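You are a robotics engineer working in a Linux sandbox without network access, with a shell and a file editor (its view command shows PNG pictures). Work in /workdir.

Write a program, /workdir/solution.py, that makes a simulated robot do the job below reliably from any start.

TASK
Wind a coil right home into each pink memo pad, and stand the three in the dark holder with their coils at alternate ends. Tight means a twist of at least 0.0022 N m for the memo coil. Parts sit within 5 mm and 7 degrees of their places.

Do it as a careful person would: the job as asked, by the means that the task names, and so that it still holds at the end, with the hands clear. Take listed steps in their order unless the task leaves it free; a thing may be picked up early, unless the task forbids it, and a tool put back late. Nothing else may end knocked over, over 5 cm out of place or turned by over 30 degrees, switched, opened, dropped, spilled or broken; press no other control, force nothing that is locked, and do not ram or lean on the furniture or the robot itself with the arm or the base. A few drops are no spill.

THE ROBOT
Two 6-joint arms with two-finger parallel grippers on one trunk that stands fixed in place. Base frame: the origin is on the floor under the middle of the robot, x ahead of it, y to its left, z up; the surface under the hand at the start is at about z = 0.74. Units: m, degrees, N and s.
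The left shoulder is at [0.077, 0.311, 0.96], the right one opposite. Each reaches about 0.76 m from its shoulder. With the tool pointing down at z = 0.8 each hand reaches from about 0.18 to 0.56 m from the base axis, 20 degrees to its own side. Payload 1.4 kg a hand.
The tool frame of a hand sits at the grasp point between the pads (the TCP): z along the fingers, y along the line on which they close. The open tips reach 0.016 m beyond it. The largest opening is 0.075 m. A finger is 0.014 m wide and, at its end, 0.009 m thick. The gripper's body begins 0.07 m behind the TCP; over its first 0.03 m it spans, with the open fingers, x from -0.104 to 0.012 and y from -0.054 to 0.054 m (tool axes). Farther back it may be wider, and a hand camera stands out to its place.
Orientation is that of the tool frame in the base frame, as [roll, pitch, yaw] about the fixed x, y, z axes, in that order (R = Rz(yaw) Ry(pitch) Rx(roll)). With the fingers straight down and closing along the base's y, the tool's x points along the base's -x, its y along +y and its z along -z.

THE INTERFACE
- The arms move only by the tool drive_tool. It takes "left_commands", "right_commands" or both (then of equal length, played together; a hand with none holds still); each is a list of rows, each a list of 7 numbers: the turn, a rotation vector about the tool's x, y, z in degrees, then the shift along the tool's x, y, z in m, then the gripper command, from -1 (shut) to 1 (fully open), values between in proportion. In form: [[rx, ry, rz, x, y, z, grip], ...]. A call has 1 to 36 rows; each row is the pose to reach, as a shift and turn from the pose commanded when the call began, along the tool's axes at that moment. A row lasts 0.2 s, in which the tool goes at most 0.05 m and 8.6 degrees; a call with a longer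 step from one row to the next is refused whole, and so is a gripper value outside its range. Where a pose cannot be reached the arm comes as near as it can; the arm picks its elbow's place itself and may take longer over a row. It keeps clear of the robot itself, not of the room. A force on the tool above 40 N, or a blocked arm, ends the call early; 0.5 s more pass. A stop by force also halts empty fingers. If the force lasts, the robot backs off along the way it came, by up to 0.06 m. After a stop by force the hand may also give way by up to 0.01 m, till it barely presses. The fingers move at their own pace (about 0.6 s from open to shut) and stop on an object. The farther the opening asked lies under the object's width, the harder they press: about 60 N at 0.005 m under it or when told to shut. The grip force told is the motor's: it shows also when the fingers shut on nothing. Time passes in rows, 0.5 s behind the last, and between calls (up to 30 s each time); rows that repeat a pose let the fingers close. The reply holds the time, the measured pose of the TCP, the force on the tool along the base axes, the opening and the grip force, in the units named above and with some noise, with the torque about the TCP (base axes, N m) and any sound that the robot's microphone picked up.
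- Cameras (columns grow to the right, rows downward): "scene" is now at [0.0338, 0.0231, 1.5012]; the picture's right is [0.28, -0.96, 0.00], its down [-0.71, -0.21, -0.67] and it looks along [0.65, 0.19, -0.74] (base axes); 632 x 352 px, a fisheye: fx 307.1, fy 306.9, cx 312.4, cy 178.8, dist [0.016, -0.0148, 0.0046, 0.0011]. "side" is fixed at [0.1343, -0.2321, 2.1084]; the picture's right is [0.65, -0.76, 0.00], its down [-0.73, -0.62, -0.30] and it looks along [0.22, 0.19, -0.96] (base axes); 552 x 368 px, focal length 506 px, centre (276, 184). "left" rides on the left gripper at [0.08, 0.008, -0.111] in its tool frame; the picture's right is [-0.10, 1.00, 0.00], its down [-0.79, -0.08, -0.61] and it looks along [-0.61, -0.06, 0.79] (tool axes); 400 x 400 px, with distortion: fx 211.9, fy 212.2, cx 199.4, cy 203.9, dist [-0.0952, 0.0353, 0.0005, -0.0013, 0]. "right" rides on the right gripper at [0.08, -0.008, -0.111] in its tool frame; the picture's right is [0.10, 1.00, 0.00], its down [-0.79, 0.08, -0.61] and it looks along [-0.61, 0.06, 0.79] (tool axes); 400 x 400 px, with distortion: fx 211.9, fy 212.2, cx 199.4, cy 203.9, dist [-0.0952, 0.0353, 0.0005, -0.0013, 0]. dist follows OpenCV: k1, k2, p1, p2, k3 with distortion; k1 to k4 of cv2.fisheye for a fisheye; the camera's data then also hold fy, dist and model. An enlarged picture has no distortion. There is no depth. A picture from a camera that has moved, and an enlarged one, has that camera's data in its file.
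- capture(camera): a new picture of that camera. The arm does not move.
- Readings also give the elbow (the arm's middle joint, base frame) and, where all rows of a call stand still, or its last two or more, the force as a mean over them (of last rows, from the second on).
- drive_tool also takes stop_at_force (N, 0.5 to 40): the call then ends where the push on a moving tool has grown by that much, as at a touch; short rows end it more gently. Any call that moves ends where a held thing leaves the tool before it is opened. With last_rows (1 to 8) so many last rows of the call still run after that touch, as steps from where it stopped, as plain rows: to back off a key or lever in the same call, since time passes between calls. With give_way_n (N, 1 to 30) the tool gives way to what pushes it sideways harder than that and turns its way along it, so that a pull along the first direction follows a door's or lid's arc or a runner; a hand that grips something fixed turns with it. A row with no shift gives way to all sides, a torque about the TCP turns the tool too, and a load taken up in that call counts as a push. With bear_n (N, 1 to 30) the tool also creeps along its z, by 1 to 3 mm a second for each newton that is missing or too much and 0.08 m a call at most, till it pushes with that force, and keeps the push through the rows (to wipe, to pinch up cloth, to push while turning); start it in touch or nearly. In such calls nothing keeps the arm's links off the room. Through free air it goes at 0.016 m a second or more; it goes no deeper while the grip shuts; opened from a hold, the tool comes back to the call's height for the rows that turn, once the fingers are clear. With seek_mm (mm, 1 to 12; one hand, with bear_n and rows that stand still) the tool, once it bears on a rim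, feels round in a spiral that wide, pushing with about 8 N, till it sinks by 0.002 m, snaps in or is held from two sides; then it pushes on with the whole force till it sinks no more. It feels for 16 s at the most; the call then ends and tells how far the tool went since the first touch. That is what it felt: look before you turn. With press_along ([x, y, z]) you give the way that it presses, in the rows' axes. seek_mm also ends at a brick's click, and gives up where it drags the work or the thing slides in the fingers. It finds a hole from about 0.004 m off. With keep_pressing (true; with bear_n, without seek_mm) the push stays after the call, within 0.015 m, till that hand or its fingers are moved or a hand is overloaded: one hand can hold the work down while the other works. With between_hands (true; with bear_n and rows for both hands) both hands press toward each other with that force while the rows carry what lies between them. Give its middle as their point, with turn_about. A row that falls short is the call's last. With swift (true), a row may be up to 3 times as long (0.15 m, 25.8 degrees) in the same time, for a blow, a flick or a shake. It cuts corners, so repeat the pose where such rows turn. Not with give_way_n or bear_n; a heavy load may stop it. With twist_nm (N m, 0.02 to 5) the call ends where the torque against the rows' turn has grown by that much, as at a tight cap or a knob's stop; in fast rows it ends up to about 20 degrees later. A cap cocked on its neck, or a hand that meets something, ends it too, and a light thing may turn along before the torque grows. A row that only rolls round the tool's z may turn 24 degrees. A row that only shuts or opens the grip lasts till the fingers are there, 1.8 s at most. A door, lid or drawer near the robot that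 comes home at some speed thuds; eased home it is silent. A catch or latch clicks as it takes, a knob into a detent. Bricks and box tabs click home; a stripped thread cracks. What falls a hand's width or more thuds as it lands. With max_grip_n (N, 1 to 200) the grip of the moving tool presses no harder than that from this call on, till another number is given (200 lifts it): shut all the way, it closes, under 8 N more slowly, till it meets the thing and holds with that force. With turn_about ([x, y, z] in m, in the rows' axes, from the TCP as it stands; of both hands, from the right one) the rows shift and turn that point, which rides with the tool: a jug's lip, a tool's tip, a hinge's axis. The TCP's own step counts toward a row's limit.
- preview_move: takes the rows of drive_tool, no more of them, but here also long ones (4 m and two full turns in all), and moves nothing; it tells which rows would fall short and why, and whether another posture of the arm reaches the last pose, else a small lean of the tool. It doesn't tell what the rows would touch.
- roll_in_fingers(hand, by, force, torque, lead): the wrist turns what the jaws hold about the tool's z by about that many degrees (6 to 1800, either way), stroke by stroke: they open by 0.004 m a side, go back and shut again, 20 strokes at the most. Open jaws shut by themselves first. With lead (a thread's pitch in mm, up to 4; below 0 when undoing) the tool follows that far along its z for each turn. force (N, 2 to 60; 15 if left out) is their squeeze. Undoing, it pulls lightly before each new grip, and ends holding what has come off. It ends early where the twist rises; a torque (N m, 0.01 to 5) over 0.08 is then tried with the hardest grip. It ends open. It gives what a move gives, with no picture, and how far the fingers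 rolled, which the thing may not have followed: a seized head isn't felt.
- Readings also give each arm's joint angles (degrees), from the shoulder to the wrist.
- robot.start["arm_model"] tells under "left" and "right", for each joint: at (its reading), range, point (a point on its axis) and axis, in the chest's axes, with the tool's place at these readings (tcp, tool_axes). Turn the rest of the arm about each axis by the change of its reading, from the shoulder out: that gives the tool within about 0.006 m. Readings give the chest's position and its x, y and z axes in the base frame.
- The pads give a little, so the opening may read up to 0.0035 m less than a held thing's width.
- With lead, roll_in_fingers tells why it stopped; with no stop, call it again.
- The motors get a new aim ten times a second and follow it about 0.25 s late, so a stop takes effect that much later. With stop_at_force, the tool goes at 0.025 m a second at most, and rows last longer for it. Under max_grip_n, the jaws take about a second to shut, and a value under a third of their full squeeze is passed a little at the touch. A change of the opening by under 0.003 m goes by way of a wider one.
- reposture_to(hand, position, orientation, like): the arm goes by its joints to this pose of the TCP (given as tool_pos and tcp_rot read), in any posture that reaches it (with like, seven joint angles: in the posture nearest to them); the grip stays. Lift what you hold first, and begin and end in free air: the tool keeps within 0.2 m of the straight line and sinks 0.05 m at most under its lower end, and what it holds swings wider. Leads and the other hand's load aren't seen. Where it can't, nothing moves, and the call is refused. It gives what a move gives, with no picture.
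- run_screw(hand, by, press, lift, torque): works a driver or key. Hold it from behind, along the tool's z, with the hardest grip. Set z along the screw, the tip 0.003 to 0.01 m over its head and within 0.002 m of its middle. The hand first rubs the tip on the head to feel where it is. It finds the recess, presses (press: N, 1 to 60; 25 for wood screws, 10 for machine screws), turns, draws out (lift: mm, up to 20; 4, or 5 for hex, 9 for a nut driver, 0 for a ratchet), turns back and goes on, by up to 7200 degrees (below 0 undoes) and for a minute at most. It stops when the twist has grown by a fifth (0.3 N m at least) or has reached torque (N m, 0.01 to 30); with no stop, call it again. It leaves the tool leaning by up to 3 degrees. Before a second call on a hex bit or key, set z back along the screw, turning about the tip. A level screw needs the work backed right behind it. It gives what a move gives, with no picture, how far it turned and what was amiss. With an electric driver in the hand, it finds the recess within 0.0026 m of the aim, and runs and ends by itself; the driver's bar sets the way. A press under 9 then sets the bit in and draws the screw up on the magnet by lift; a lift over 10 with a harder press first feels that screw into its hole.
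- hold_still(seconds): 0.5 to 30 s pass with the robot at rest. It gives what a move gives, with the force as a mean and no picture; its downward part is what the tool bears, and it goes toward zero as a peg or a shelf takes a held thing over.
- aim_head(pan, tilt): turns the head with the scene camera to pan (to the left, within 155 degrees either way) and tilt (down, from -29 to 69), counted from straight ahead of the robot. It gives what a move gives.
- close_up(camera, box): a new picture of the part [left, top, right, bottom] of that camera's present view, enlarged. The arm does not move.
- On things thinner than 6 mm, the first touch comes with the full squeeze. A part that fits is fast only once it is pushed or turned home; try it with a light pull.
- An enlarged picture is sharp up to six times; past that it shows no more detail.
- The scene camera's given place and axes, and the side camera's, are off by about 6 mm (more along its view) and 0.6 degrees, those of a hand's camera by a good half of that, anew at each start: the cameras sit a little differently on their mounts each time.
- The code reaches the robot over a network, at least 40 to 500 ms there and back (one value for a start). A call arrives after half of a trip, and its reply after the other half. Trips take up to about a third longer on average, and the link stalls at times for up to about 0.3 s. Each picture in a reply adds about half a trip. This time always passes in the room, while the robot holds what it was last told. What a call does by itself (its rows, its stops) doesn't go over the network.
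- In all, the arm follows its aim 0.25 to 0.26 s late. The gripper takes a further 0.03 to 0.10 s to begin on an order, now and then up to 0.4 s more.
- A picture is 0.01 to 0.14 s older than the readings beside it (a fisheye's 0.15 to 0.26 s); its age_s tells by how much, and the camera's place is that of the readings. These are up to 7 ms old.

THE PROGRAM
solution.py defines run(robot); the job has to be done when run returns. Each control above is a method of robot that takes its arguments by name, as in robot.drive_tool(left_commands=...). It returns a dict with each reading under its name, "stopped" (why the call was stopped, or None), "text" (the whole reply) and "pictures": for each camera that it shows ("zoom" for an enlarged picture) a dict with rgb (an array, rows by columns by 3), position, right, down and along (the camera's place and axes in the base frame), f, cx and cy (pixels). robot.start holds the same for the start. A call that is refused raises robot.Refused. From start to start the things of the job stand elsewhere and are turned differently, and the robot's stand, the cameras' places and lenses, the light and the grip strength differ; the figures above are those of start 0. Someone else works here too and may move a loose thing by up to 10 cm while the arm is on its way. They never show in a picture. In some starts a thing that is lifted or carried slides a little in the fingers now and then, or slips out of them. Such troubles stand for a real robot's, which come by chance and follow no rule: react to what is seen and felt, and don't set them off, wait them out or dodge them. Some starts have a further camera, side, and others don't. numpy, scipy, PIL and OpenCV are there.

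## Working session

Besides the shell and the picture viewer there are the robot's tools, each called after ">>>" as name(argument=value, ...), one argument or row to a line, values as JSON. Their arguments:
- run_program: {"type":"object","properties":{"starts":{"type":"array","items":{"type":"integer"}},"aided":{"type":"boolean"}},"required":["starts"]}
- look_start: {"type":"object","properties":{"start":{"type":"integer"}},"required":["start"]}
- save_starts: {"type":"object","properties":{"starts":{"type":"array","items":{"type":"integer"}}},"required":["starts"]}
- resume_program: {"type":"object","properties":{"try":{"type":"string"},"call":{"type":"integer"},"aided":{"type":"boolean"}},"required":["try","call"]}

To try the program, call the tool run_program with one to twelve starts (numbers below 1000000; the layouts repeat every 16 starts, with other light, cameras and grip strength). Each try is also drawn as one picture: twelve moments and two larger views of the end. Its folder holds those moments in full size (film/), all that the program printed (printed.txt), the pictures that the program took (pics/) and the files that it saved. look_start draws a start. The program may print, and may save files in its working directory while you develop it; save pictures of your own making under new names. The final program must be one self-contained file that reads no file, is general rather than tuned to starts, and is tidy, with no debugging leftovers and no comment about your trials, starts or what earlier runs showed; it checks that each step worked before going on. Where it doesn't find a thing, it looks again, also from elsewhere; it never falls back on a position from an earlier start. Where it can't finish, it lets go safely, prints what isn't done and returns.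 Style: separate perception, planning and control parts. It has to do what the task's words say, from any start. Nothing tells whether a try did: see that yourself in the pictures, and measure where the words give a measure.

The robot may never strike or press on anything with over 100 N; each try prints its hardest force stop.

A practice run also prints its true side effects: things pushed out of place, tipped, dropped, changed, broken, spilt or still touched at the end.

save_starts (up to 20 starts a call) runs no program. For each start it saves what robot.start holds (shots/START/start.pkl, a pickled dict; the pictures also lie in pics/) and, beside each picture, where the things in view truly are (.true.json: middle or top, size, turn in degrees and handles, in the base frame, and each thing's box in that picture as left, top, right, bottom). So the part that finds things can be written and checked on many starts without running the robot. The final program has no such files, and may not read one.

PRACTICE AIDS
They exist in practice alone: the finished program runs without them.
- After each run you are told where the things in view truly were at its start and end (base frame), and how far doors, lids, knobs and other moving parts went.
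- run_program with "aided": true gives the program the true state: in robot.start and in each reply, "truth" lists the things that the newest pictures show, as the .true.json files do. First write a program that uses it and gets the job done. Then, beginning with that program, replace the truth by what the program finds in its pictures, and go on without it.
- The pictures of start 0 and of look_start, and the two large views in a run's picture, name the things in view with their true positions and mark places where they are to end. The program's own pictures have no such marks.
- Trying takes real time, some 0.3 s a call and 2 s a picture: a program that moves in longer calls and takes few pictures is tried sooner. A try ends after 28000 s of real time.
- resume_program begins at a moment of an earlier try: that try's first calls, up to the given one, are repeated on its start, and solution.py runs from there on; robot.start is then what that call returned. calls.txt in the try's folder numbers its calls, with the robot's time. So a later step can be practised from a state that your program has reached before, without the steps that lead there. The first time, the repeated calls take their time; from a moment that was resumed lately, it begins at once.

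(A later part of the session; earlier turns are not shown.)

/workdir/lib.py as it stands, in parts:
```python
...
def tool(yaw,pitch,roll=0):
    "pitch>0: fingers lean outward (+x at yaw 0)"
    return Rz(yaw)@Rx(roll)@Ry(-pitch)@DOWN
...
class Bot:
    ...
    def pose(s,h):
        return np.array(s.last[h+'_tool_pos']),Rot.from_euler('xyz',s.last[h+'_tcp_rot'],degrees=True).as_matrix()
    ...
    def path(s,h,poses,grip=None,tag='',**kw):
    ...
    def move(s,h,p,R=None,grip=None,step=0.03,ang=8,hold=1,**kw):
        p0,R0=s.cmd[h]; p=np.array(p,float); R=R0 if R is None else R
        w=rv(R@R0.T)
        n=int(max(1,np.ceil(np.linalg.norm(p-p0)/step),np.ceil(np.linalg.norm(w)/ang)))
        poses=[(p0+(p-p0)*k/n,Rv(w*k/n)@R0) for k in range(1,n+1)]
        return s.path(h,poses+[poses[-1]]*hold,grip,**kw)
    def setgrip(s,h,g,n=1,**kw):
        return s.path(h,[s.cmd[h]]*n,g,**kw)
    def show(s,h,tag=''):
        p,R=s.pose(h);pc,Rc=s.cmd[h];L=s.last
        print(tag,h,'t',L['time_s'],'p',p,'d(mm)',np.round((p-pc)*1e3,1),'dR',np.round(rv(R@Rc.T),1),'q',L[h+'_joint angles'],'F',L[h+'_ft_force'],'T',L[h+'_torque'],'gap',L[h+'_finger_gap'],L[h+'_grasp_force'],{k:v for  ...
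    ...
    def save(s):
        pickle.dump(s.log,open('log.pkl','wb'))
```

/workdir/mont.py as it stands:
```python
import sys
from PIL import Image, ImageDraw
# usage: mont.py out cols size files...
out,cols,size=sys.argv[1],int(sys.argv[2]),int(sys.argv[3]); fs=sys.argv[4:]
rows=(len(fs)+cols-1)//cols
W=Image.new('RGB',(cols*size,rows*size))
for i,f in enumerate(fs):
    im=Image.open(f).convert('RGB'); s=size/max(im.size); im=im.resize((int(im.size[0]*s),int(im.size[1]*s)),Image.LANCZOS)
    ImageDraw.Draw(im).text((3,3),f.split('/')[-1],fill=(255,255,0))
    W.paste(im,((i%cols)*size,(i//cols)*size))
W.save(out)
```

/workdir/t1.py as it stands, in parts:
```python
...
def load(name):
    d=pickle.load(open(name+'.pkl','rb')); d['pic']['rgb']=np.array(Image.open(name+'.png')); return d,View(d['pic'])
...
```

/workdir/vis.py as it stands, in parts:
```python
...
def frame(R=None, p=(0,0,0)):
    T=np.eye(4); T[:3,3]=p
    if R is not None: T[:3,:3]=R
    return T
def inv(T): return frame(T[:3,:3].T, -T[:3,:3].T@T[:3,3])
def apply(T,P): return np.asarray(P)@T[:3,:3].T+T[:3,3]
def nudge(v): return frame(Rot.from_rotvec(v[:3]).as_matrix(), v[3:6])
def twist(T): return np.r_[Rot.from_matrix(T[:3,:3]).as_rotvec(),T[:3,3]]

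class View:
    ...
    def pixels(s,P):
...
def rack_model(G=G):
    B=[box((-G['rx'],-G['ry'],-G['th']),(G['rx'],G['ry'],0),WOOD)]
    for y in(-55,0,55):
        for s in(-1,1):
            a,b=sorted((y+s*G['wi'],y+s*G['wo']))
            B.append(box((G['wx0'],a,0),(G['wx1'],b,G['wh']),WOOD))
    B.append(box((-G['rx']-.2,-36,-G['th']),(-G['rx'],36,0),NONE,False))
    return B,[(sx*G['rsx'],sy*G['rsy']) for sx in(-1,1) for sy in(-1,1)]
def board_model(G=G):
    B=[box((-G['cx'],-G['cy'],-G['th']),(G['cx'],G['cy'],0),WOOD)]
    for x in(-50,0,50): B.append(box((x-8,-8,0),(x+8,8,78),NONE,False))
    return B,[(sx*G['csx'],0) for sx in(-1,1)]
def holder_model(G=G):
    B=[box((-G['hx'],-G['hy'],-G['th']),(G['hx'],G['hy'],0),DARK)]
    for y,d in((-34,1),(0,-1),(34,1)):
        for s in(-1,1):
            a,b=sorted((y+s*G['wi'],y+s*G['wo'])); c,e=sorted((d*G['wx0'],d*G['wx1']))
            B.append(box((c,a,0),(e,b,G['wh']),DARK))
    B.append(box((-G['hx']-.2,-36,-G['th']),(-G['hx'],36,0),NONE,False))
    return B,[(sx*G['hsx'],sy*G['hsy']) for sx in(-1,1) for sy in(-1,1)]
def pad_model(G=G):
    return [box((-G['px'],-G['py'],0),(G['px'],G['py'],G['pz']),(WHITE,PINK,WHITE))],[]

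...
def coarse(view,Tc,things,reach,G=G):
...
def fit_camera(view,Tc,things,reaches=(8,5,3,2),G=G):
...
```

View /workdir/pics/m.png

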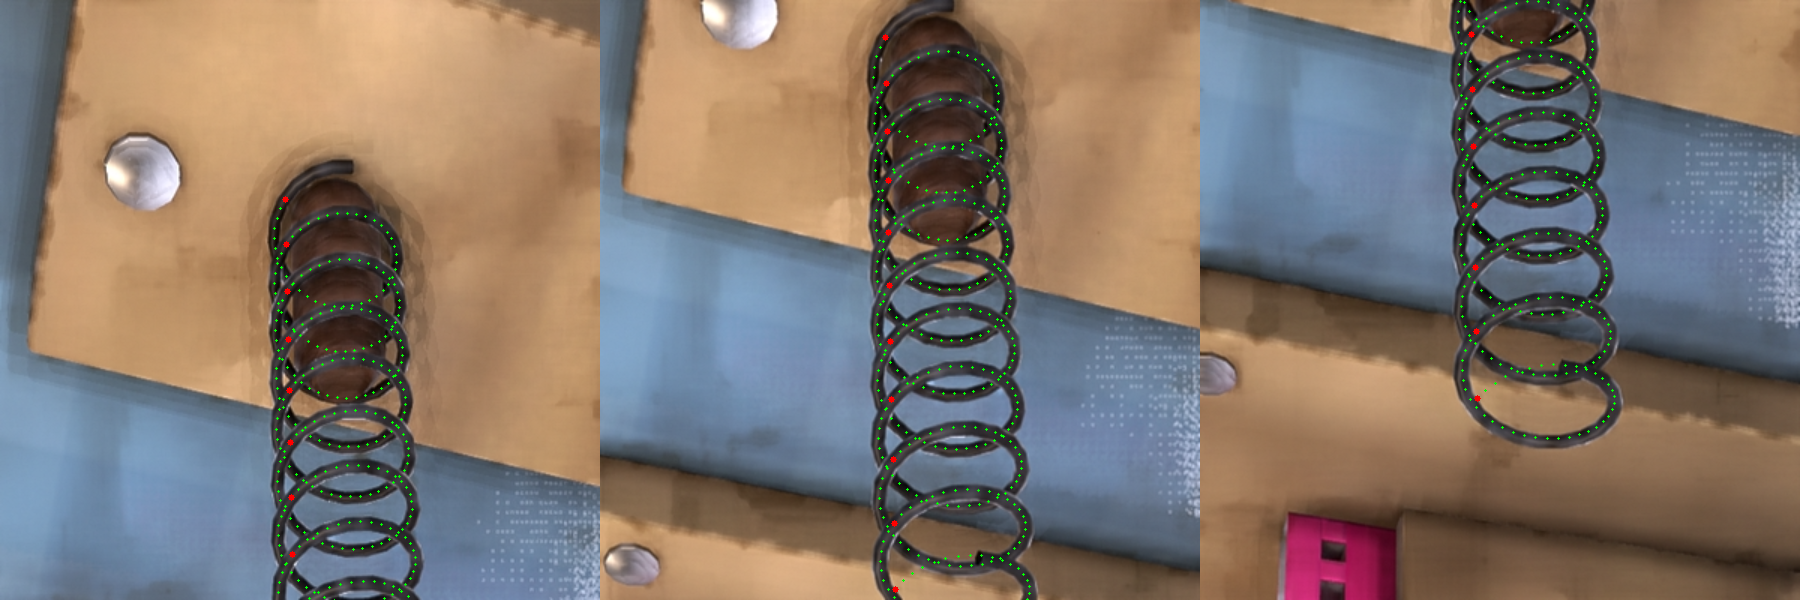

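```bash
cd /workdir; cat > cal.py <<'EOF'
from scipy.optimize import least_squares
JJ=[0,1,3,4,5,6]
def rot_about(a,t):
    K=np.array([[0,-a[2],a[1]],[a[2],0,-a[0]],[-a[1],a[0],0]])
    return np.eye(3)+np.sin(t)*K+(1-np.cos(t))*K@K
class Kin:
    def __init__(s,start,h):
        m=start['arm_model'][h]; c=np.array(start['chest position']); s.h=h
        s.a=np.array([m['axis'][j] for j in JJ],float); s.a/=np.linalg.norm(s.a,axis=1)[:,None]
        s.p=np.array([m['point'][j] for j in JJ])+c; s.q0=np.radians(m['at'])[JJ]
        U,_,V=np.linalg.svd(np.array(m['tool_axes']).T); s.T0=frame(U@V,np.array(m['tcp'])+c)
        s.lim=np.radians(m['range'])[JJ]; s.x=np.zeros(12); s.obs=[]
    def fk(s,q,jac=False):
        T=np.eye(4); A=[];P=[]
        for a,p,t in zip(s.a,s.p,q-s.q0):
            A.append(T[:3,:3]@a); P.append(T[:3,:3]@p+T[:3,3])
            R=rot_about(a,t); T=T@frame(R,p-R@p)
        T=T@s.T0
        if jac: A=np.array(A); return T,np.r_[A.T,np.cross(A,T[:3,3]-np.array(P)).T]
        return T
    def ik(s,T,q):
        for _ in range(30):
            F,J=s.fk(q,True); e=np.r_[Rot.from_matrix(T[:3,:3]@F[:3,:3].T).as_rotvec(),T[:3,3]-F[:3,3]]
            if abs(e).max()<1e-6: break
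            d=np.linalg.solve(J.T@J+1e-6*np.eye(6),J.T@e); q=q+d*min(1,0.3/abs(d).max())
        return q,abs(e).max()<1e-4
    def true(s,T,q,x=None):
        x=s.x if x is None else x
        return s.fk(q+x[:6])@inv(s.fk(q))@T
    def learn(s,T,q,Tcam_read,Tcam,H):
        w,V=np.linalg.eigh(np.linalg.inv(np.linalg.inv(H/1.0+1e-3*np.eye(6))*4+np.diag([0.002**2]*3+[0.0005**2]*3)))
        s.obs.append((T,q,inv(T)@Tcam_read,Tcam,(V*np.sqrt(w)).T))
        def res(x):
            return np.concatenate([W@twist(inv(C)@s.true(T,q,x)@M@nudge(x[6:])) for T,q,M,C,W in s.obs]+[x/np.r_[[0.03]*6,[0.005]*3,[0.003]*3]])
        s.x=least_squares(res,s.x,x_scale=0.01).x
class CBot(Bot):
    def __init__(s,robot,things):
        super().__init__(robot); s.k={h:Kin(robot.start,h) for h in('left','right')}; s.things=things
    def q(s,h): return np.radians(s.last[h+'_joint angles'])[JJ]
    def T(s,h): p,R=s.pose(h); return frame(R,p)
    def Ttrue(s,h): return s.k[h].true(s.T(h),s.q(h))
    def look(s,h,name,learn=True):
        pic=s.pic(h,name); v=View(pic); k=s.k[h]; T=s.T(h)
        Tc=k.true(T,s.q(h))@inv(T)@v.T@nudge(k.x[6:]); T0=Tc
        if len(k.obs)<2: Tc,_=coarse(v,Tc,s.things,0.12)
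        Tc,E,qual,H=fit_camera(v,Tc,s.things,(8,5,3,2) if len(k.obs)<2 else (5,3,2))
        e=twist(inv(T0)@Tc)
        print('look',name,'%.2f'%qual,len(E['r']),np.round(np.degrees(e[:3]),2),np.round(e[3:]*1e3,1))
        if learn: k.learn(T,s.q(h),v.T,Tc,H)
        s.cam=Tc; s.view=v
        return pic
    def tocmd(s,h,Ts):
        k=s.k[h]; q=s.q(h)+k.x[:6]; out=[]
        for T in Ts:
            q,ok=k.ik(T,q)
            if not ok or (q-k.x[:6]<k.lim[:,0]).any() or (q-k.x[:6]>k.lim[:,1]).any(): print('UNREACH',np.degrees(q))
            C=k.fk(q-k.x[:6]); out.append((C[:3,3],C[:3,:3]))
        return out
    def goto(s,h,T,**kw):
        p,R=s.tocmd(h,[T])[0]; return s.move(h,p,R,**kw)
    def follow(s,h,Ts,**kw):
        return s.path(h,s.tocmd(h,Ts),**kw)
def at(P,yaw,pitch,ahead=0.008):
    R=tool(yaw,pitch); return frame(R,np.array(P)-R[:,2]*ahead)
def gapcmd(g): return g/0.075*2-1
def world(x,y):
    th=[(rack_model(G),frame(p=(x,y,.752))),(board_model(G),frame(p=(x+.01,y+.17,.752))),(holder_model(G),frame(p=(x,y-.3,.752)))]
    return th+[(pad_model(G),frame(p=(x,y+k*.055,.752))) for k in(-1,0,1)]
def boxat(pic,P,half):
    v=View(pic); u=v.pixels(apply(inv(v.T),np.array(P))); return [u[0]-half,u[1]-half,u[0]+half,u[1]+half]
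def tr(b,tag=''):
    for t in b.truth or []:
        if 'leaflet' not in t['name']: print('   ',tag,t['name'][-4:],t['centre'],t['yaw'],t['tilt'],{k:v for k,v in t.items() if k not in('name','centre','yaw','tilt','size','foot_top_z')} or '')
EOF
cat > e3.py <<'EOF'
def run(robot):
    X,Y=.465,.18
    b=CBot(robot,world(X,Y)); h='left'
    try:
        robot.aim_head(pan=30,tilt=52)
        for n,(x,y,z,yaw,pt) in enumerate([(-.08,.1,.9,0,10),(-.045,.055,.86,-90,20),(-.045,.055,.86,70,15),(-.045,.055,.86,0,15),(-.04,.17,.87,-30,15)]):
            b.move(h,[X+x,Y+y,z],tool(yaw,pt),hold=2); b.look(h,f'k{n}')
        print(b.k[h].x)
        pickle.dump((b.k[h].x),open('x.pkl','wb'))
        C=np.array([X-.04,Y+.17,0])
        b.goto(h,at(C+[0,0,.85],0,15),grip=gapcmd(.035)); b.show(h)
        b.goto(h,at(C+[0,0,.812],0,15),step=.01); b.show(h)
        sc=b.pic('scene','s0'); b.pic('scene','s0z',boxat(sc,C+[0,0,.8],30)); b.pic(h,'g0',[150,130,250,230]); tr(b)
        b.setgrip(h,-1,3,max_grip_n=8); b.show(h,'grip')
        b.pic('scene','s1z',boxat(sc,C+[0,0,.8],30)); b.pic(h,'g1',[150,130,250,230]); tr(b)
        b.goto(h,at(C+[0,0,.885],0,15),step=.01); b.show(h)
        b.pic('scene','s2z',boxat(sc,C+[0,0,.86],30)); b.pic(h,'g2',[150,130,250,230]); tr(b)
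        A=np.array([X-.044,Y+.055,0])
        b.goto(h,at(A+[0,0,.88],0,15),step=.01); b.show(h)
        b.pic('scene','s3z',boxat(sc,A+[0,0,.83],30)); b.pic(h,'g3',[150,110,250,210]); tr(b)
        print(b.Ttrue(h))
    finally: b.save()
EOF
cat lib.py vis.py cal.py e3.py > solution.py
```

```text
(no output)
```

>>> run_program(
  starts=[10],
  aided=true,
)

```text
start 10: the program ran to its end; ended at 44 s after 25 calls; force stops 0; side effects: memo coil is still touched; picture: runs/007_start10/film.png
truly, at the start (base frame, m): punched memo pad middle [0.465, 0.125, 0.781], turned 0.0 degrees; punched memo pad middle [0.465, 0.18, 0.781], turned 0.0 degrees; punched memo pad middle [0.465, 0.235, 0.781], turned 0.0 degrees; memo coil middle [0.425, 0.35, 0.79], turned -90.0 degrees; memo coil middle [0.475, 0.35, 0.79], turned -90.0 degrees; memo coil middle [0.525, 0.35, 0.79], turned -90.0 degrees
truly, at the end (base frame, m): punched memo pad middle [0.465, 0.125, 0.781], turned 0.0 degrees; punched memo pad middle [0.465, 0.18, 0.781], turned 0.0 degrees; punched memo pad middle [0.465, 0.235, 0.781], turned 0.0 degrees; memo coil middle [0.421, 0.235, 0.859], turned -90.0 degrees; memo coil middle [0.475, 0.35, 0.79], turned -90.0 degrees; memo coil middle [0.525, 0.35, 0.79], turned -90.0 degrees; leaflet middle [0.765, -0.017, 0.873], turned -103.0 degrees
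look k0 0.81 524 [ 0.31  0.23 -1.54] [-0.7 -0.9  2.7]
look k1 0.85 489 [ 0.39  0.36 -0.25] [-2.4  0.5 -1.2]
look k2 0.79 354 [-0.26  0.34  0.1 ] [ 0.4 -0.2  0.4]
look k3 0.84 477 [ 0.01 -0.12  0.19] [-0.6 -0.4  0.8]
look k4 0.71 473 [-0.24 -0.08 -0.21] [ 0.2 -0.1  0.8]
[-0.0105  0.0094 -0.0004 -0.0015 -0.0101  0.0176 -0.0008 -0.0002 -0.0002 -0.0012  0.0005  0.0007]
 left t 27.4 p [0.4234 0.3486 0.8608] d(mm) [-0.2 -0.1 -0. ] dR [-0.1 -0.1 -0.1] q [-7.3, 20.9, 0.0, 106.8, 37.0, 88.4, -8.7] F [-1.2, 0.8, -0.8] T [0.02, 0.0, -0.02] gap 0.0351 0.0 {}
 left t 29.3 p [0.4228 0.3486 0.8238] d(mm) [-1.2 -0.1  0.9] dR [-0.1 -0.1 -0.1] q [-7.3, 24.6, 0.0, 110.9, 29.0, 88.4, -8.7] F [-0.1, -0.3, 0.1] T [0.02, -0.01, -0.02] gap 0.0351 0.1 {}
      pad [0.465, 0.125, 0.781] 0.0 0 
      pad [0.465, 0.18, 0.781] 0.0 0 
      pad [0.465, 0.235, 0.781] 0.0 0 
     coil [0.425, 0.35, 0.79] -90.0 0 
     coil [0.475, 0.35, 0.79] -90.0 0 
     coil [0.525, 0.35, 0.79] -90.0 0 
grip left t 33.9 p [0.4224 0.3493 0.8232] d(mm) [-1.6  0.6  0.3] dR [ 0.1 -0.1 -0. ] q [-7.3, 24.6, 0.0, 111.1, 28.9, 88.6, -8.7] F [-0.3, 0.8, -0.6] T [0.01, -0.01, -0.02] gap 0.014 5.9 {}
      pad [0.465, 0.125, 0.781] 0.0 0 
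      pad [0.465, 0.18, 0.781] 0.0 0 
      pad [0.465, 0.235, 0.781] 0.0 0 
     coil [0.425, 0.349, 0.791] -90.0 0 
     coil [0.475, 0.35, 0.79] -90.0 0 
     coil [0.525, 0.35, 0.79] -90.0 0 
 left t 37.8 p [0.4235 0.3489 0.8949] d(mm) [ 0.2  0.3 -0.9] dR [ 0.1 -0.1 -0. ] q [-7.2, 18.4, 0.0, 102.0, 44.2, 88.6, -8.7] F [-0.3, 0.1, -0.5] T [0.0, -0.01, -0.02] gap 0.014 6.0 {}
      pad [0.465, 0.125, 0.781] 0.0 0 
      pad [0.465, 0.18, 0.781] 0.0 0 
      pad [0.465, 0.235, 0.781] 0.0 0 
     coil [0.426, 0.349, 0.863] -90.0 0 
     coil [0.475, 0.35, 0.79] -90.0 0 
     coil [0.525, 0.35, 0.79] -90.0 0 
 left t 42.4 p [0.4184 0.2338 0.8913] d(mm) [-0.3  0.2  0.5] dR [-0.1  0.  -0.2] q [10.8, 18.3, 0.0, 103.0, 43.5, 93.1, 8.7] F [-0.3, 1.0, 0.1] T [-0.03, 0.05, 0.03] gap 0.014 5.9 {}
      pad [0.465, 0.125, 0.781] 0.0 0 
      pad [0.465, 0.18, 0.781] 0.0 0 
      pad [0.465, 0.235, 0.781] 0.0 0 
     coil [0.421, 0.235, 0.859] -90.0 0 
     coil [0.475, 0.35, 0.79] -90.0 0 
     coil [0.525, 0.35, 0.79] -90.0 0 
[[-0.9659  0.0033  0.2587  0.4186]
 [ 0.0029  1.     -0.002   0.2352]
 [-0.2587 -0.0012 -0.9659  0.8882]
 [ 0.      0.      0.      1.    ]]
```

```bash
cd /workdir/runs/007_start10; python3 ../../mont.py ../../pics/m.png 4 480 s0z.png s1z.png s2z.png s3z.png g0.png g1.png g2.png g3.png; tail -8 calls.txt
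```

```text
18 34.2 s close_up
19 34.9 s close_up
20 37.8 s drive_tool
21 38.0 s close_up
22 38.7 s close_up
23 42.4 s drive_tool
24 42.7 s close_up
25 43.3 s close_up
```

View /workdir/pics/m.png

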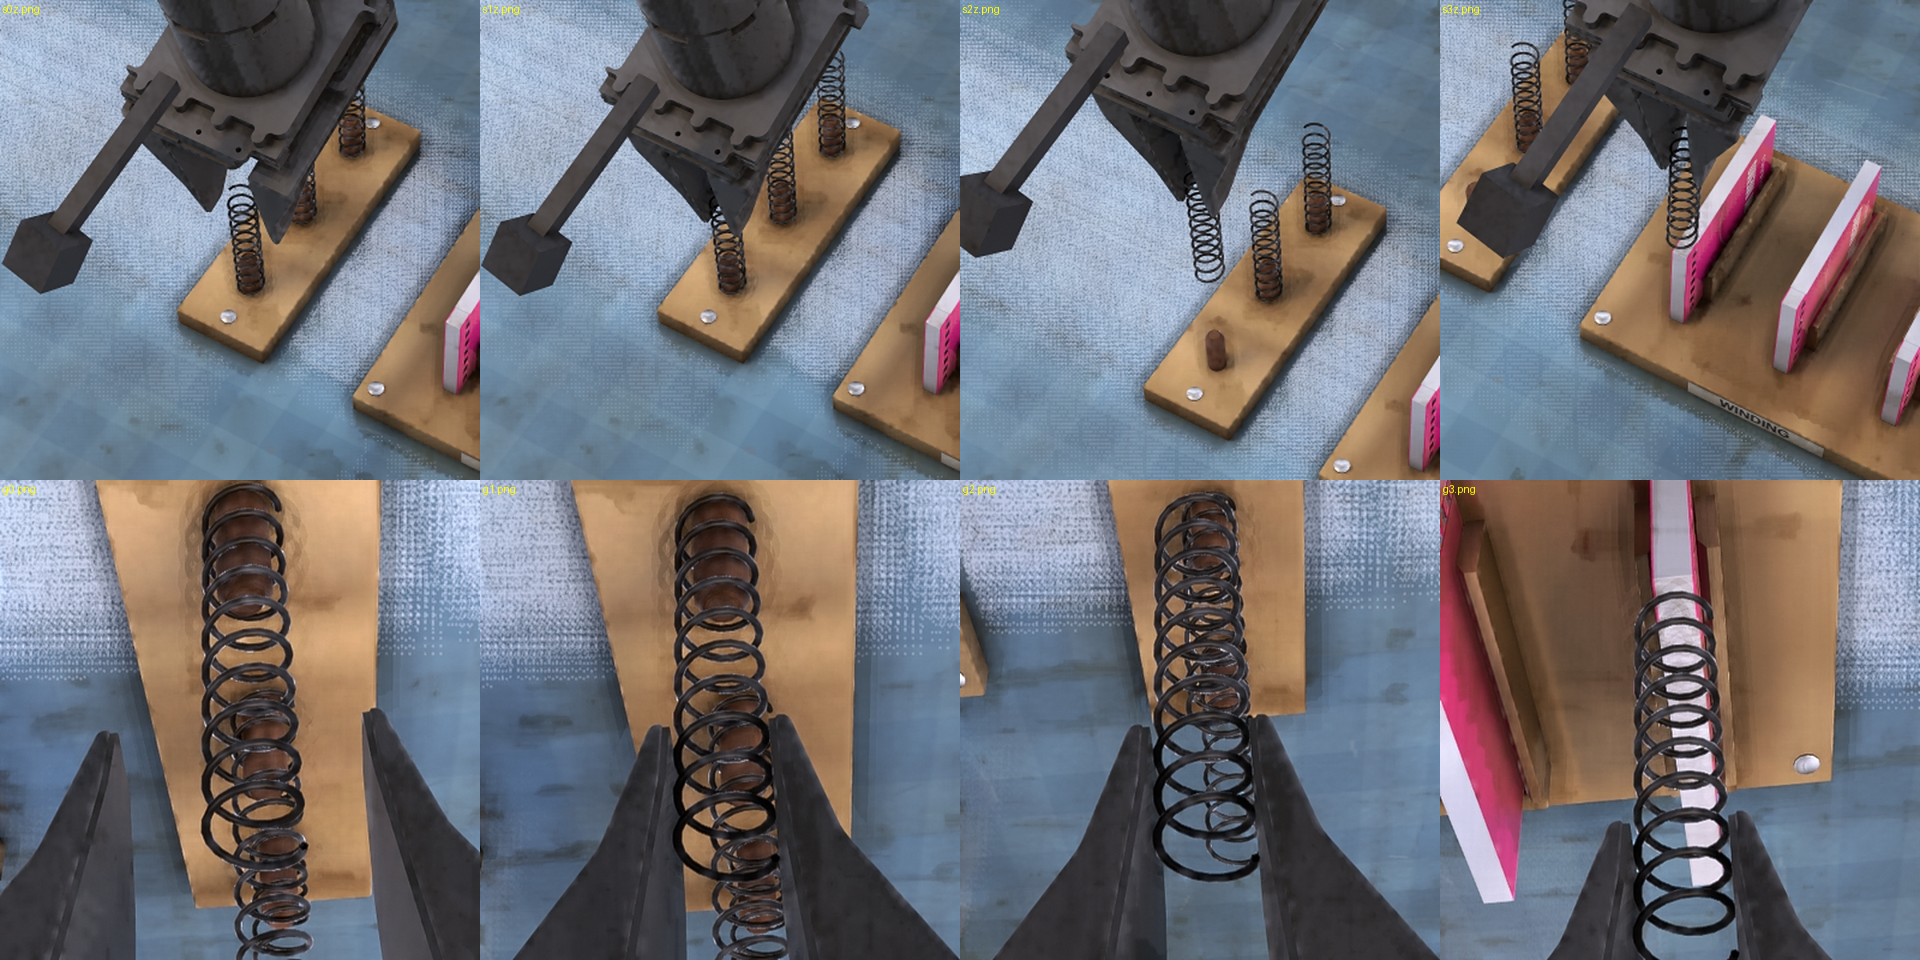

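```bash
cd /workdir; cat > res.py <<'EOF'
def resume(robot,run,start,things,xs=None,idx=-1):
    st=pickle.load(open(f'/workdir/shots/{start}/start.pkl','rb'))
    class R: pass
    r=R(); r.start=st
    b=CBot(r,things); b.r=robot
    log=pickle.load(open(f'/workdir/runs/{run}/log.pkl','rb'))
    b.last=log[idx][1]; b.cmd=dict(log[idx][2])
    for h,x in (xs or {}).items(): b.k[h].x=np.array(x); 
    b.scene=None
    return b
def snap(b,name,A,h='left',zoom=[150,110,250,210]):
    if b.scene is None: b.scene=b.pic('scene','sc')
    b.pic('scene',name+'s',boxat(b.scene,A,24)); t1=b.truth
    b.pic(h,name+'h',zoom)
    seen=[]
    for t in t1+b.truth:
        if np.hypot(t['centre'][0]-A[0]-(.044 if 'pad' in t['name'] else 0),t['centre'][1]-A[1])<.03 and t['name'] not in seen:
            seen.append(t['name']); print('    ',name,t['name'][-4:],t['centre'],t['yaw'],t['tilt'],{k:v for k,v in t.items() if k not in('name','centre','yaw','tilt','size')})
EOF
cat > e4.py <<'EOF'
def run(robot):
    X,Y=.465,.18; h='left'
    b=resume(robot,'007_start10',10,world(X,Y),{h:pickle.load(open('/workdir/runs/007_start10/x.pkl','rb'))})
    b.grip[h]=-1
    try:
        A=np.array([X-.044,Y+.055,0])
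        z=.88
        for k,z in enumerate((.872,.869,.866,.863)):
            b.goto(h,at(A+[0,0,z],0,15),step=.002); b.show(h,z); snap(b,f'd{k}',A+[0,0,.82])
        yaw=0
        for k in range(3):
            Ts=[at(A+[0,0,z+(yaw-a)/360*.0076],yaw-a,15) for a in np.arange(8,41,8)]; yaw-=40
            b.follow(h,Ts); b.show(h,yaw); snap(b,f't{k}',A+[0,0,.82])
    finally: b.save()
EOF
cat lib.py vis.py cal.py res.py e4.py > solution.py
```

```text
(no output)
```

>>> resume_program(
  try="007_start10",
  call=23,
  aided=true,
)

```text
start 10: the program ran to its end; ended at 62 s after 22 calls; force stops 0; side effects: memo coil is still touched; picture: runs/008_start10/film.png
truly, at the start (base frame, m): punched memo pad middle [0.465, 0.125, 0.781], turned 0.0 degrees; punched memo pad middle [0.465, 0.18, 0.781], turned 0.0 degrees; punched memo pad middle [0.465, 0.235, 0.781], turned 0.0 degrees; memo coil middle [0.425, 0.35, 0.79], turned -90.0 degrees; memo coil middle [0.475, 0.35, 0.79], turned -90.0 degrees; memo coil middle [0.525, 0.35, 0.79], turned -90.0 degrees
truly, at the end (base frame, m): punched memo pad middle [0.465, 0.125, 0.781], turned 0.0 degrees; punched memo pad middle [0.465, 0.18, 0.781], turned 0.0 degrees; punched memo pad middle [0.465, 0.234, 0.781], turned 0.0 degrees; memo coil middle [0.421, 0.234, 0.843], turned 151.0 degrees; memo coil middle [0.475, 0.35, 0.79], turned -90.0 degrees; memo coil middle [0.525, 0.35, 0.79], turned -90.0 degrees; leaflet middle [0.765, -0.017, 0.873], turned -103.0 degrees
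0.872 left t 43.1 p [0.4179 0.2338 0.8832] d(mm) [-0.9  0.2  0.4] dR [-0.1  0.2  0.1] q [10.8, 18.9, 0.0, 104.1, 42.0, 93.1, 9.0] F [-0.1, 0.4, -0.3] T [0.0, 0.0, 0.0] gap 0.0141 6.7 {}
     d0  pad [0.465, 0.235, 0.781] 0.0 0 {'foot_top_z': [0.752, 0.81]}
     d0 coil [0.419, 0.234, 0.851] -90.0 0 {'foot_top_z': [0.813, 0.889]}
0.869 left t 46.3 p [0.4179 0.2341 0.8816] d(mm) [-0.9  0.5  1.8] dR [-0.1  0.3  0.1] q [10.8, 19.1, 0.0, 104.3, 41.7, 93.1, 9.0] F [-0.4, 0.4, 0.0] T [0.0, 0.04, 0.0] gap 0.014 6.3 {}
     d1  pad [0.465, 0.235, 0.781] 0.0 0 {'foot_top_z': [0.752, 0.81]}
     d1 coil [0.42, 0.234, 0.849] -90.0 0 {'foot_top_z': [0.811, 0.887]}
0.866 left t 49.0 p [0.4177 0.234  0.8776] d(mm) [-1.1  0.4  0.8] dR [-0.1  0.3  0.1] q [10.8, 19.4, 0.0, 104.8, 40.9, 93.1, 9.0] F [-2.3, 0.7, 1.7] T [0.0, 0.05, 0.04] gap 0.0141 6.3 {}
     d2  pad [0.464, 0.235, 0.781] 0.0 0 {'foot_top_z': [0.752, 0.811]}
     d2 coil [0.42, 0.234, 0.846] -89.0 1 {'foot_top_z': [0.807, 0.884]}
0.863 left t 51.6 p [0.418  0.2339 0.8771] d(mm) [-0.8  0.3  3.3] dR [-0.1  0.2  0.1] q [10.8, 19.4, 0.0, 104.8, 40.8, 93.1, 9.0] F [-0.6, 0.5, 6.0] T [0.01, 0.05, 0.02] gap 0.0141 6.6 {}
     d3  pad [0.465, 0.235, 0.781] 0.0 0 {'foot_top_z': [0.752, 0.81]}
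     d3 coil [0.42, 0.234, 0.845] -90.0 0 {'foot_top_z': [0.807, 0.884]}
-40 left t 54.7 p [0.4207 0.2345 0.8758] d(mm) [ 0.9 -0.2  2.8] dR [ 0.  -0.4  0.5] q [10.7, 19.7, 0.0, 104.7, 41.6, 83.4, -29.7] F [-1.1, -0.2, 8.4] T [-0.03, -0.02, 0.0] gap 0.0141 6.1 {}
     t0  pad [0.465, 0.235, 0.781] 0.0 1 {'foot_top_z': [0.752, 0.81]}
     t0 coil [0.421, 0.234, 0.845] -129.0 1 {'foot_top_z': [0.807, 0.883]}
-80 left t 57.8 p [0.422  0.2345 0.8749] d(mm) [ 0.7 -0.5  2.7] dR [-0.3 -0.3  0.4] q [10.4, 22.1, 0.0, 101.1, 50.8, 76.3, -70.1] F [-0.1, -0.5, 6.7] T [-0.08, 0.04, 0.04] gap 0.0141 6.4 {}
     t1  pad [0.465, 0.234, 0.781] 0.0 1 {'foot_top_z': [0.752, 0.81]}
     t1 coil [0.421, 0.233, 0.844] -169.0 1 {'foot_top_z': [0.806, 0.882]}
-120 left t 60.9 p [0.422  0.2345 0.8741] d(mm) [-0.6  0.3  2.7] dR [-0.5  0.1  0.4] q [10.2, 25.3, 0.0, 96.7, 62.8, 76.0, -111.7] F [-1.2, -1.4, 3.9] T [-0.04, 0.03, 0.0] gap 0.0141 6.5 {}
     t2  pad [0.465, 0.234, 0.781] 0.0 1 {'foot_top_z': [0.752, 0.811]}
     t2 coil [0.42, 0.234, 0.843] 151.0 1 {'foot_top_z': [0.805, 0.881]}
```

```bash
cd /workdir/runs/008_start10; python3 ../../mont.py ../../pics/m.png 5 400 d1s.png d3s.png t0s.png t1s.png t2s.png d1h.png d3h.png t0h.png t1h.png t2h.png; tail -5 calls.txt; head -30 calls.txt | tail -9
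```

```text
41 58.1 s close_up
42 58.9 s close_up
43 60.9 s drive_tool
44 61.2 s close_up
45 61.9 s close_up
22 37.6 s close_up
23 41.3 s drive_tool
24 43.1 s drive_tool
25 43.4 s capture
26 44.0 s close_up
27 44.6 s close_up
28 46.3 s drive_tool
29 46.6 s close_up
30 47.3 s close_up
```

View /workdir/pics/m.png

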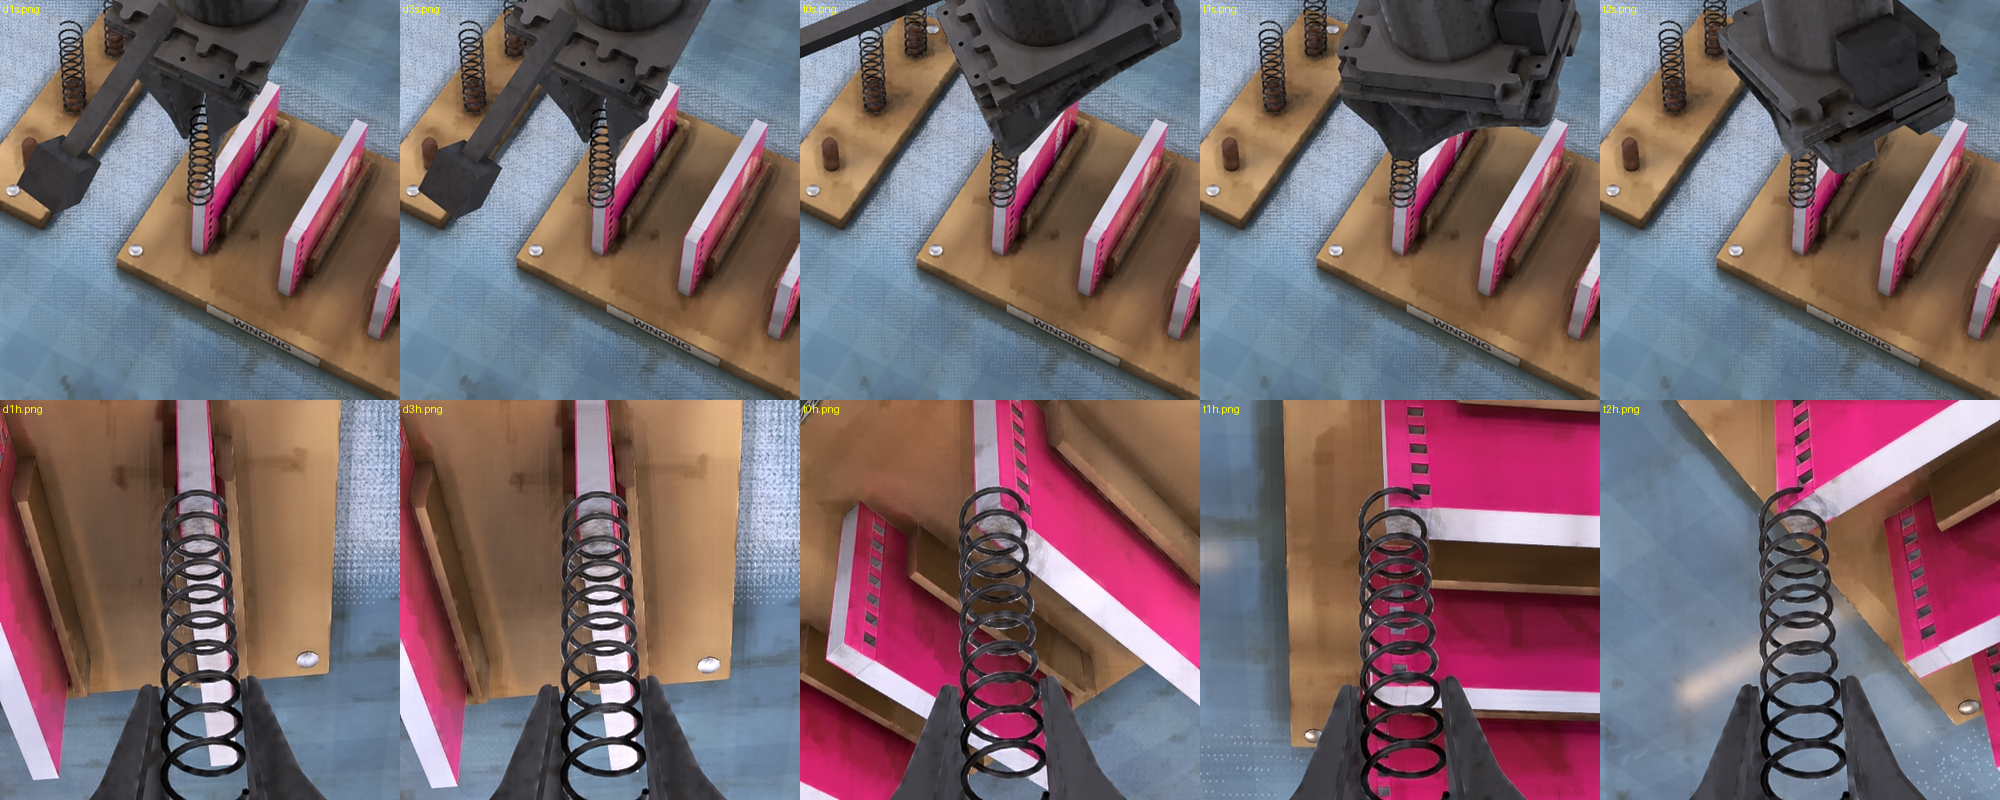

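```bash
cd /workdir; cat > e5.py <<'EOF'
def run(robot):
    X,Y=.465,.18; h='left'
    b=resume(robot,'008_start10',10,world(X,Y),{h:pickle.load(open('/workdir/runs/007_start10/x.pkl','rb'))})
    b.grip[h]=-1
    try:
        A=np.array([X-.044,Y+.055,0])
        b.goto(h,at(A+[0,0,.863],-120,15)); b.show(h,'relax')
        b.setgrip(h,gapcmd(.028),2); b.show(h,'open'); snap(b,'o0',A+[0,0,.82])
        foot=.805
        for k in range(4):
            z=max(foot+.076-.016,.826)
            b.follow(h,[at(A+[0,0,z],a,15) for a in np.linspace(-120,85,26)[1:]]+[at(A+[0,0,z],85,15)]); b.show(h,'back')
            b.setgrip(h,-1,2,max_grip_n=8); b.show(h,'shut'); snap(b,f'g{k}',A+[0,0,.82])
            b.follow(h,[at(A+[0,0,z+(a-85)/360*.0076],a,15) for a in np.linspace(85,-120,26)[1:]]); b.show(h,'turned'); snap(b,f't{k}',A+[0,0,.82])
            foot-=205/360*.0076
            b.setgrip(h,gapcmd(.028),2); b.show(h,'open')
    finally: b.save()
EOF
cat lib.py vis.py cal.py res.py e5.py > solution.py
```

```text
(no output)
```

>>> resume_program(
  try="008_start10",
  call=43,
  aided=true,
)

```text
start 10: the program ran to its end; ended at 138 s after 37 calls; force stops 0; side effects: none; picture: runs/009_start10/film.png
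truly, at the start (base frame, m): punched memo pad middle [0.465, 0.125, 0.781], turned 0.0 degrees; punched memo pad middle [0.465, 0.18, 0.781], turned 0.0 degrees; punched memo pad middle [0.465, 0.235, 0.781], turned 0.0 degrees; memo coil middle [0.425, 0.35, 0.79], turned -90.0 degrees; memo coil middle [0.475, 0.35, 0.79], turned -90.0 degrees; memo coil middle [0.525, 0.35, 0.79], turned -90.0 degrees
truly, at the end (base frame, m): punched memo pad middle [0.465, 0.125, 0.781], turned 0.0 degrees; punched memo pad middle [0.465, 0.18, 0.781], turned 0.0 degrees; punched memo pad middle [0.466, 0.235, 0.781], turned -1.0 degrees; memo coil middle [0.422, 0.235, 0.826], turned 50.0 degrees; memo coil middle [0.475, 0.35, 0.79], turned -90.0 degrees; memo coil middle [0.525, 0.35, 0.79], turned -90.0 degrees; leaflet middle [0.765, -0.017, 0.873], turned -103.0 degrees
76.2, -111.8] F [-2.2, -0.8, -0.1] T [-0.03, 0.01, 0.01] gap 0.0142 6.0 {}
     t1  pad [0.466, 0.234, 0.782] 0.0 0 {'foot_top_z': [0.753, 0.811]}
     t1 coil [0.422, 0.235, 0.835] 102.0 0 {'foot_top_z': [0.797, 0.873]}
open left t 101.2 p [0.4227 0.2345 0.8677] d(mm) [0.  0.3 0.5] dR [-0.3  0.   0.2] q [10.3, 25.8, 0.0, 97.5, 61.5, 76.2, -111.8] F [0.0, -0.4, 0.3] T [0.02, 0.01, -0.04] gap 0.0279 0.0 {}
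back left t 107.2 p [0.4202 0.2311 0.8672] d(mm) [ 0.2  0.3 -0. ] dR [-0.1  0.  -0.2] q [11.1, 24.8, 0.0, 99.0, 57.2, 105.4, 94.5] F [-0.8, 1.1, -0.1] T [-0.02, 0.04, 0.04] gap 0.0279 0.1 {}
shut left t 110.0 p [0.42   0.2314 0.867 ] d(mm) [-0.   0.6 -0.2] dR [-0.1  0.   0.2] q [11.1, 24.8, 0.0, 99.1, 57.2, 105.4, 94.9] F [0.8, 0.1, 0.3] T [-0.01, 0.03, 0.0] gap 0.0138 6.8 {}
     g2  pad [0.466, 0.234, 0.781] 0.0 0 {'foot_top_z': [0.752, 0.81]}
     g2 coil [0.421, 0.234, 0.834] 100.0 0 {'foot_top_z': [0.796, 0.872]}
turned left t 117.3 p [0.4224 0.2347 0.8631] d(mm) [-0.3  0.5  0.2] dR [-0.1 -0.1  0.4] q [10.3, 26.1, 0.0, 98.2, 60.5, 76.3, -111.6] F [-1.6, 0.3, 0.2] T [0.0, 0.0, 0.02] gap 0.0138 7.0 {}
     t2  pad [0.465, 0.234, 0.782] 0.0 0 {'foot_top_z': [0.753, 0.811]}
     t2 coil [0.421, 0.234, 0.831] -105.0 0 {'foot_top_z': [0.793, 0.869]}
open left t 120.0 p [0.4228 0.2344 0.863 ] d(mm) [0.1 0.2 0.1] dR [-0.2 -0.1  0.1] q [10.3, 26.1, 0.0, 98.2, 60.4, 76.3, -111.9] F [-0.4, -0.7, -0.6] T [-0.03, 0.0, 0.0] gap 0.0277 0.0 {}
back left t 126.1 p [0.4205 0.2319 0.8629] d(mm) [ 0.4  1.1 -0. ] dR [0.1 0.  0.1] q [11.0, 25.2, 0.0, 99.5, 56.4, 105.5, 94.7] F [-0.3, 0.7, -0.5] T [0.0, -0.02, 0.02] gap 0.0277 0.0 {}
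shut left t 128.4 p [0.4203 0.2318 0.8628] d(mm) [ 0.2  1.  -0.1] dR [0.1 0.1 0.1] q [11.1, 25.2, 0.0, 99.4, 56.5, 105.5, 94.7] F [-0.5, -0.4, 0.5] T [0.0, 0.02, -0.02] gap 0.0137 9.8 {}
     g3  pad [0.466, 0.235, 0.781] 1.0 0 {'foot_top_z': [0.752, 0.81]}
     g3 coil [0.421, 0.234, 0.83] -106.0 0 {'foot_top_z': [0.792, 0.868]}
turned left t 135.4 p [0.4228 0.2345 0.8589] d(mm) [0.  0.3 0.3] dR [-0.2 -0.1  0.4] q [10.3, 26.3, 0.0, 98.9, 59.4, 76.3, -111.5] F [1.1, 0.7, 0.1] T [-0.01, 0.05, 0.05] gap 0.0137 10.3 {}
     t3  pad [0.466, 0.235, 0.781] -1.0 0 {'foot_top_z': [0.752, 0.81]}
     t3 coil [0.421, 0.235, 0.826] 50.0 0 {'foot_top_z': [0.788, 0.864]}
open left t 137.9 p [0.4233 0.2345 0.8589] d(mm) [0.5 0.3 0.3] dR [-0.3 -0.2  0.1] q [10.2, 26.5, 0.0, 98.6, 59.6, 76.3, -111.9] F [-1.4, 0.1, 0.7] T [0.01, -0.02, 0.03] gap 0.0275 0.0 {}
```

```bash
cd /workdir; tail -2 runs/009_start10/calls.txt; cat > e6.py <<'EOF'
def run(robot):
    X,Y=.465,.18; h='left'
    b=resume(robot,'009_start10',10,world(X,Y),{h:pickle.load(open('/workdir/runs/007_start10/x.pkl','rb'))})
    b.grip[h]=gapcmd(.028)
    try:
        A=np.array([X-.044,Y+.055,0])
        foot=.788
        for k in range(10):
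            z=max(foot+.076-.016,.826)
            b.follow(h,[at(A+[0,0,z],a,15) for a in np.linspace(-120,85,26)[1:]]+[at(A+[0,0,z],85,15)])
            b.setgrip(h,-1,2,max_grip_n=8)
            if k<7:
                r=b.follow(h,[at(A+[0,0,z+(a-85)/360*.0076],a,15) for a in np.linspace(85,-120,26)[1:]]); b.show(h,'turned'); snap(b,f't{k}',A+[0,0,.82])
            else:
              for j,(a0,a1) in enumerate(((85,20),(20,-50),(-50,-120))):
                r=b.follow(h,[at(A+[0,0,z+(a-85)/360*.0076],a,15) for a in np.linspace(a0,a1,10)[1:]]); b.show(h,'turned'); snap(b,f't{k}_{j}',A+[0,0,.82])
                print([k for k in r if k not in b.log[0][1]])
            foot-=205/360*.0076
            b.setgrip(h,gapcmd(.028),2)
    finally: b.save()
EOF
cat lib.py vis.py cal.py res.py e6.py > solution.py
```

```text
79 136.4 s close_up
80 137.9 s drive_tool
```

>>> resume_program(
  try="009_start10",
  call=80,
  aided=true,
)

```text
start 10: the program ran to its end; ended at 323 s after 79 calls; force stops 0; side effects: none; picture: runs/010_start10/film.png
truly, at the start (base frame, m): punched memo pad middle [0.465, 0.125, 0.781], turned 0.0 degrees; punched memo pad middle [0.465, 0.18, 0.781], turned 0.0 degrees; punched memo pad middle [0.465, 0.235, 0.781], turned 0.0 degrees; memo coil middle [0.425, 0.35, 0.79], turned -90.0 degrees; memo coil middle [0.475, 0.35, 0.79], turned -90.0 degrees; memo coil middle [0.525, 0.35, 0.79], turned -90.0 degrees
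truly, at the end (base frame, m): punched memo pad middle [0.465, 0.125, 0.781], turned 0.0 degrees; punched memo pad middle [0.465, 0.18, 0.781], turned 0.0 degrees; punched memo pad middle [0.466, 0.235, 0.781], turned 0.0 degrees; memo coil middle [0.422, 0.235, 0.792], turned -90.0 degrees; memo coil middle [0.475, 0.35, 0.79], turned -90.0 degrees; memo coil middle [0.525, 0.35, 0.79], turned -90.0 degrees; leaflet middle [0.765, -0.017, 0.873], turned -103.0 degrees
: [0.754, 0.831]}
['pictures']
turned left t 276.5 p [0.4224 0.2345 0.8336] d(mm) [-0.6  0.3  1. ] dR [-0.  -0.   0.5] q [10.4, 28.7, 0.0, 101.6, 54.5, 76.4, -111.5] F [1.3, -0.2, 3.5] T [-0.02, 0.04, 0.04] gap 0.0142 5.3 {}
     t7_2  pad [0.465, 0.235, 0.781] -1.0 0 {'foot_top_z': [0.752, 0.81]}
     t7_2 coil [0.421, 0.236, 0.792] -90.0 0 {'foot_top_z': [0.754, 0.83]}
['pictures']
turned left t 290.6 p [0.4191 0.2346 0.8358] d(mm) [0.1 1.8 0.3] dR [ 0.1 -0.   0.4] q [10.8, 23.6, 0.0, 109.1, 33.8, 98.2, 28.7] F [-0.5, -0.5, 1.5] T [0.02, 0.01, 0.07] gap 0.0141 8.7 {}
     t8_0  pad [0.466, 0.235, 0.781] -1.0 0 {'foot_top_z': [0.752, 0.81]}
     t8_0 coil [0.422, 0.236, 0.792] -90.0 0 {'foot_top_z': [0.754, 0.83]}
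['pictures']
turned left t 294.6 p [0.4217 0.2362 0.8351] d(mm) [1.2 1.4 1.1] dR [-0.1 -0.3  0.8] q [10.3, 24.0, 0.0, 108.7, 34.9, 81.1, -39.5] F [-0.8, -1.2, 2.6] T [0.0, 0.04, 0.09] gap 0.0141 8.6 {}
     t8_1  pad [0.466, 0.235, 0.781] -1.0 0 {'foot_top_z': [0.752, 0.81]}
     t8_1 coil [0.422, 0.236, 0.792] -91.0 0 {'foot_top_z': [0.754, 0.83]}
['pictures']
turned left t 298.5 p [0.4235 0.2362 0.8344] d(mm) [0.5 2.  1.8] dR [ 0.1 -0.3  0.7] q [10.1, 28.5, 0.0, 101.5, 54.4, 76.6, -111.4] F [0.1, -0.3, 1.7] T [0.02, 0.01, 0.12] gap 0.0141 9.5 {}
     t8_2  pad [0.465, 0.234, 0.782] -1.0 2 {'foot_top_z': [0.752, 0.811]}
     t8_2 coil [0.421, 0.234, 0.792] -90.0 2 {'foot_top_z': [0.754, 0.831]}
['pictures']
turned left t 312.3 p [0.4205 0.2349 0.8358] d(mm) [1.5 2.1 0.3] dR [ 0.2 -0.3  0.5] q [10.8, 23.7, 0.0, 109.0, 33.6, 98.5, 28.8] F [1.4, -0.1, 3.0] T [-0.01, 0.04, 0.05] gap 0.0141 4.2 {}
     t9_0  pad [0.466, 0.235, 0.781] -1.0 0 {'foot_top_z': [0.752, 0.81]}
     t9_0 coil [0.422, 0.236, 0.792] -90.0 0 {'foot_top_z': [0.754, 0.83]}
['pictures']
turned left t 316.2 p [0.4212 0.2354 0.8342] d(mm) [0.7 0.6 0.2] dR [-0.  -0.4  0.6] q [10.5, 24.0, 0.0, 108.9, 34.6, 81.2, -39.5] F [-1.0, 1.0, 1.7] T [-0.01, -0.02, 0.04] gap 0.0141 4.7 {}
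     t9_1  pad [0.466, 0.235, 0.781] -1.0 0 {'foot_top_z': [0.752, 0.81]}
     t9_1 coil [0.422, 0.235, 0.792] -90.0 1 {'foot_top_z': [0.754, 0.83]}
['pictures']
turned left t 320.1 p [0.4231 0.2357 0.8334] d(mm) [0.1 1.5 0.8] dR [ 0.1 -0.3  0.4] q [10.2, 28.5, 0.0, 101.8, 54.2, 76.6, -111.6] F [-1.3, 0.2, 0.8] T [0.0, 0.02, 0.04] gap 0.0143 5.8 {}
     t9_2  pad [0.465, 0.234, 0.782] -1.0 2 {'foot_top_z': [0.752, 0.811]}
     t9_2 coil [0.421, 0.234, 0.792] -90.0 2 {'foot_top_z': [0.754, 0.831]}
['pictures']
```

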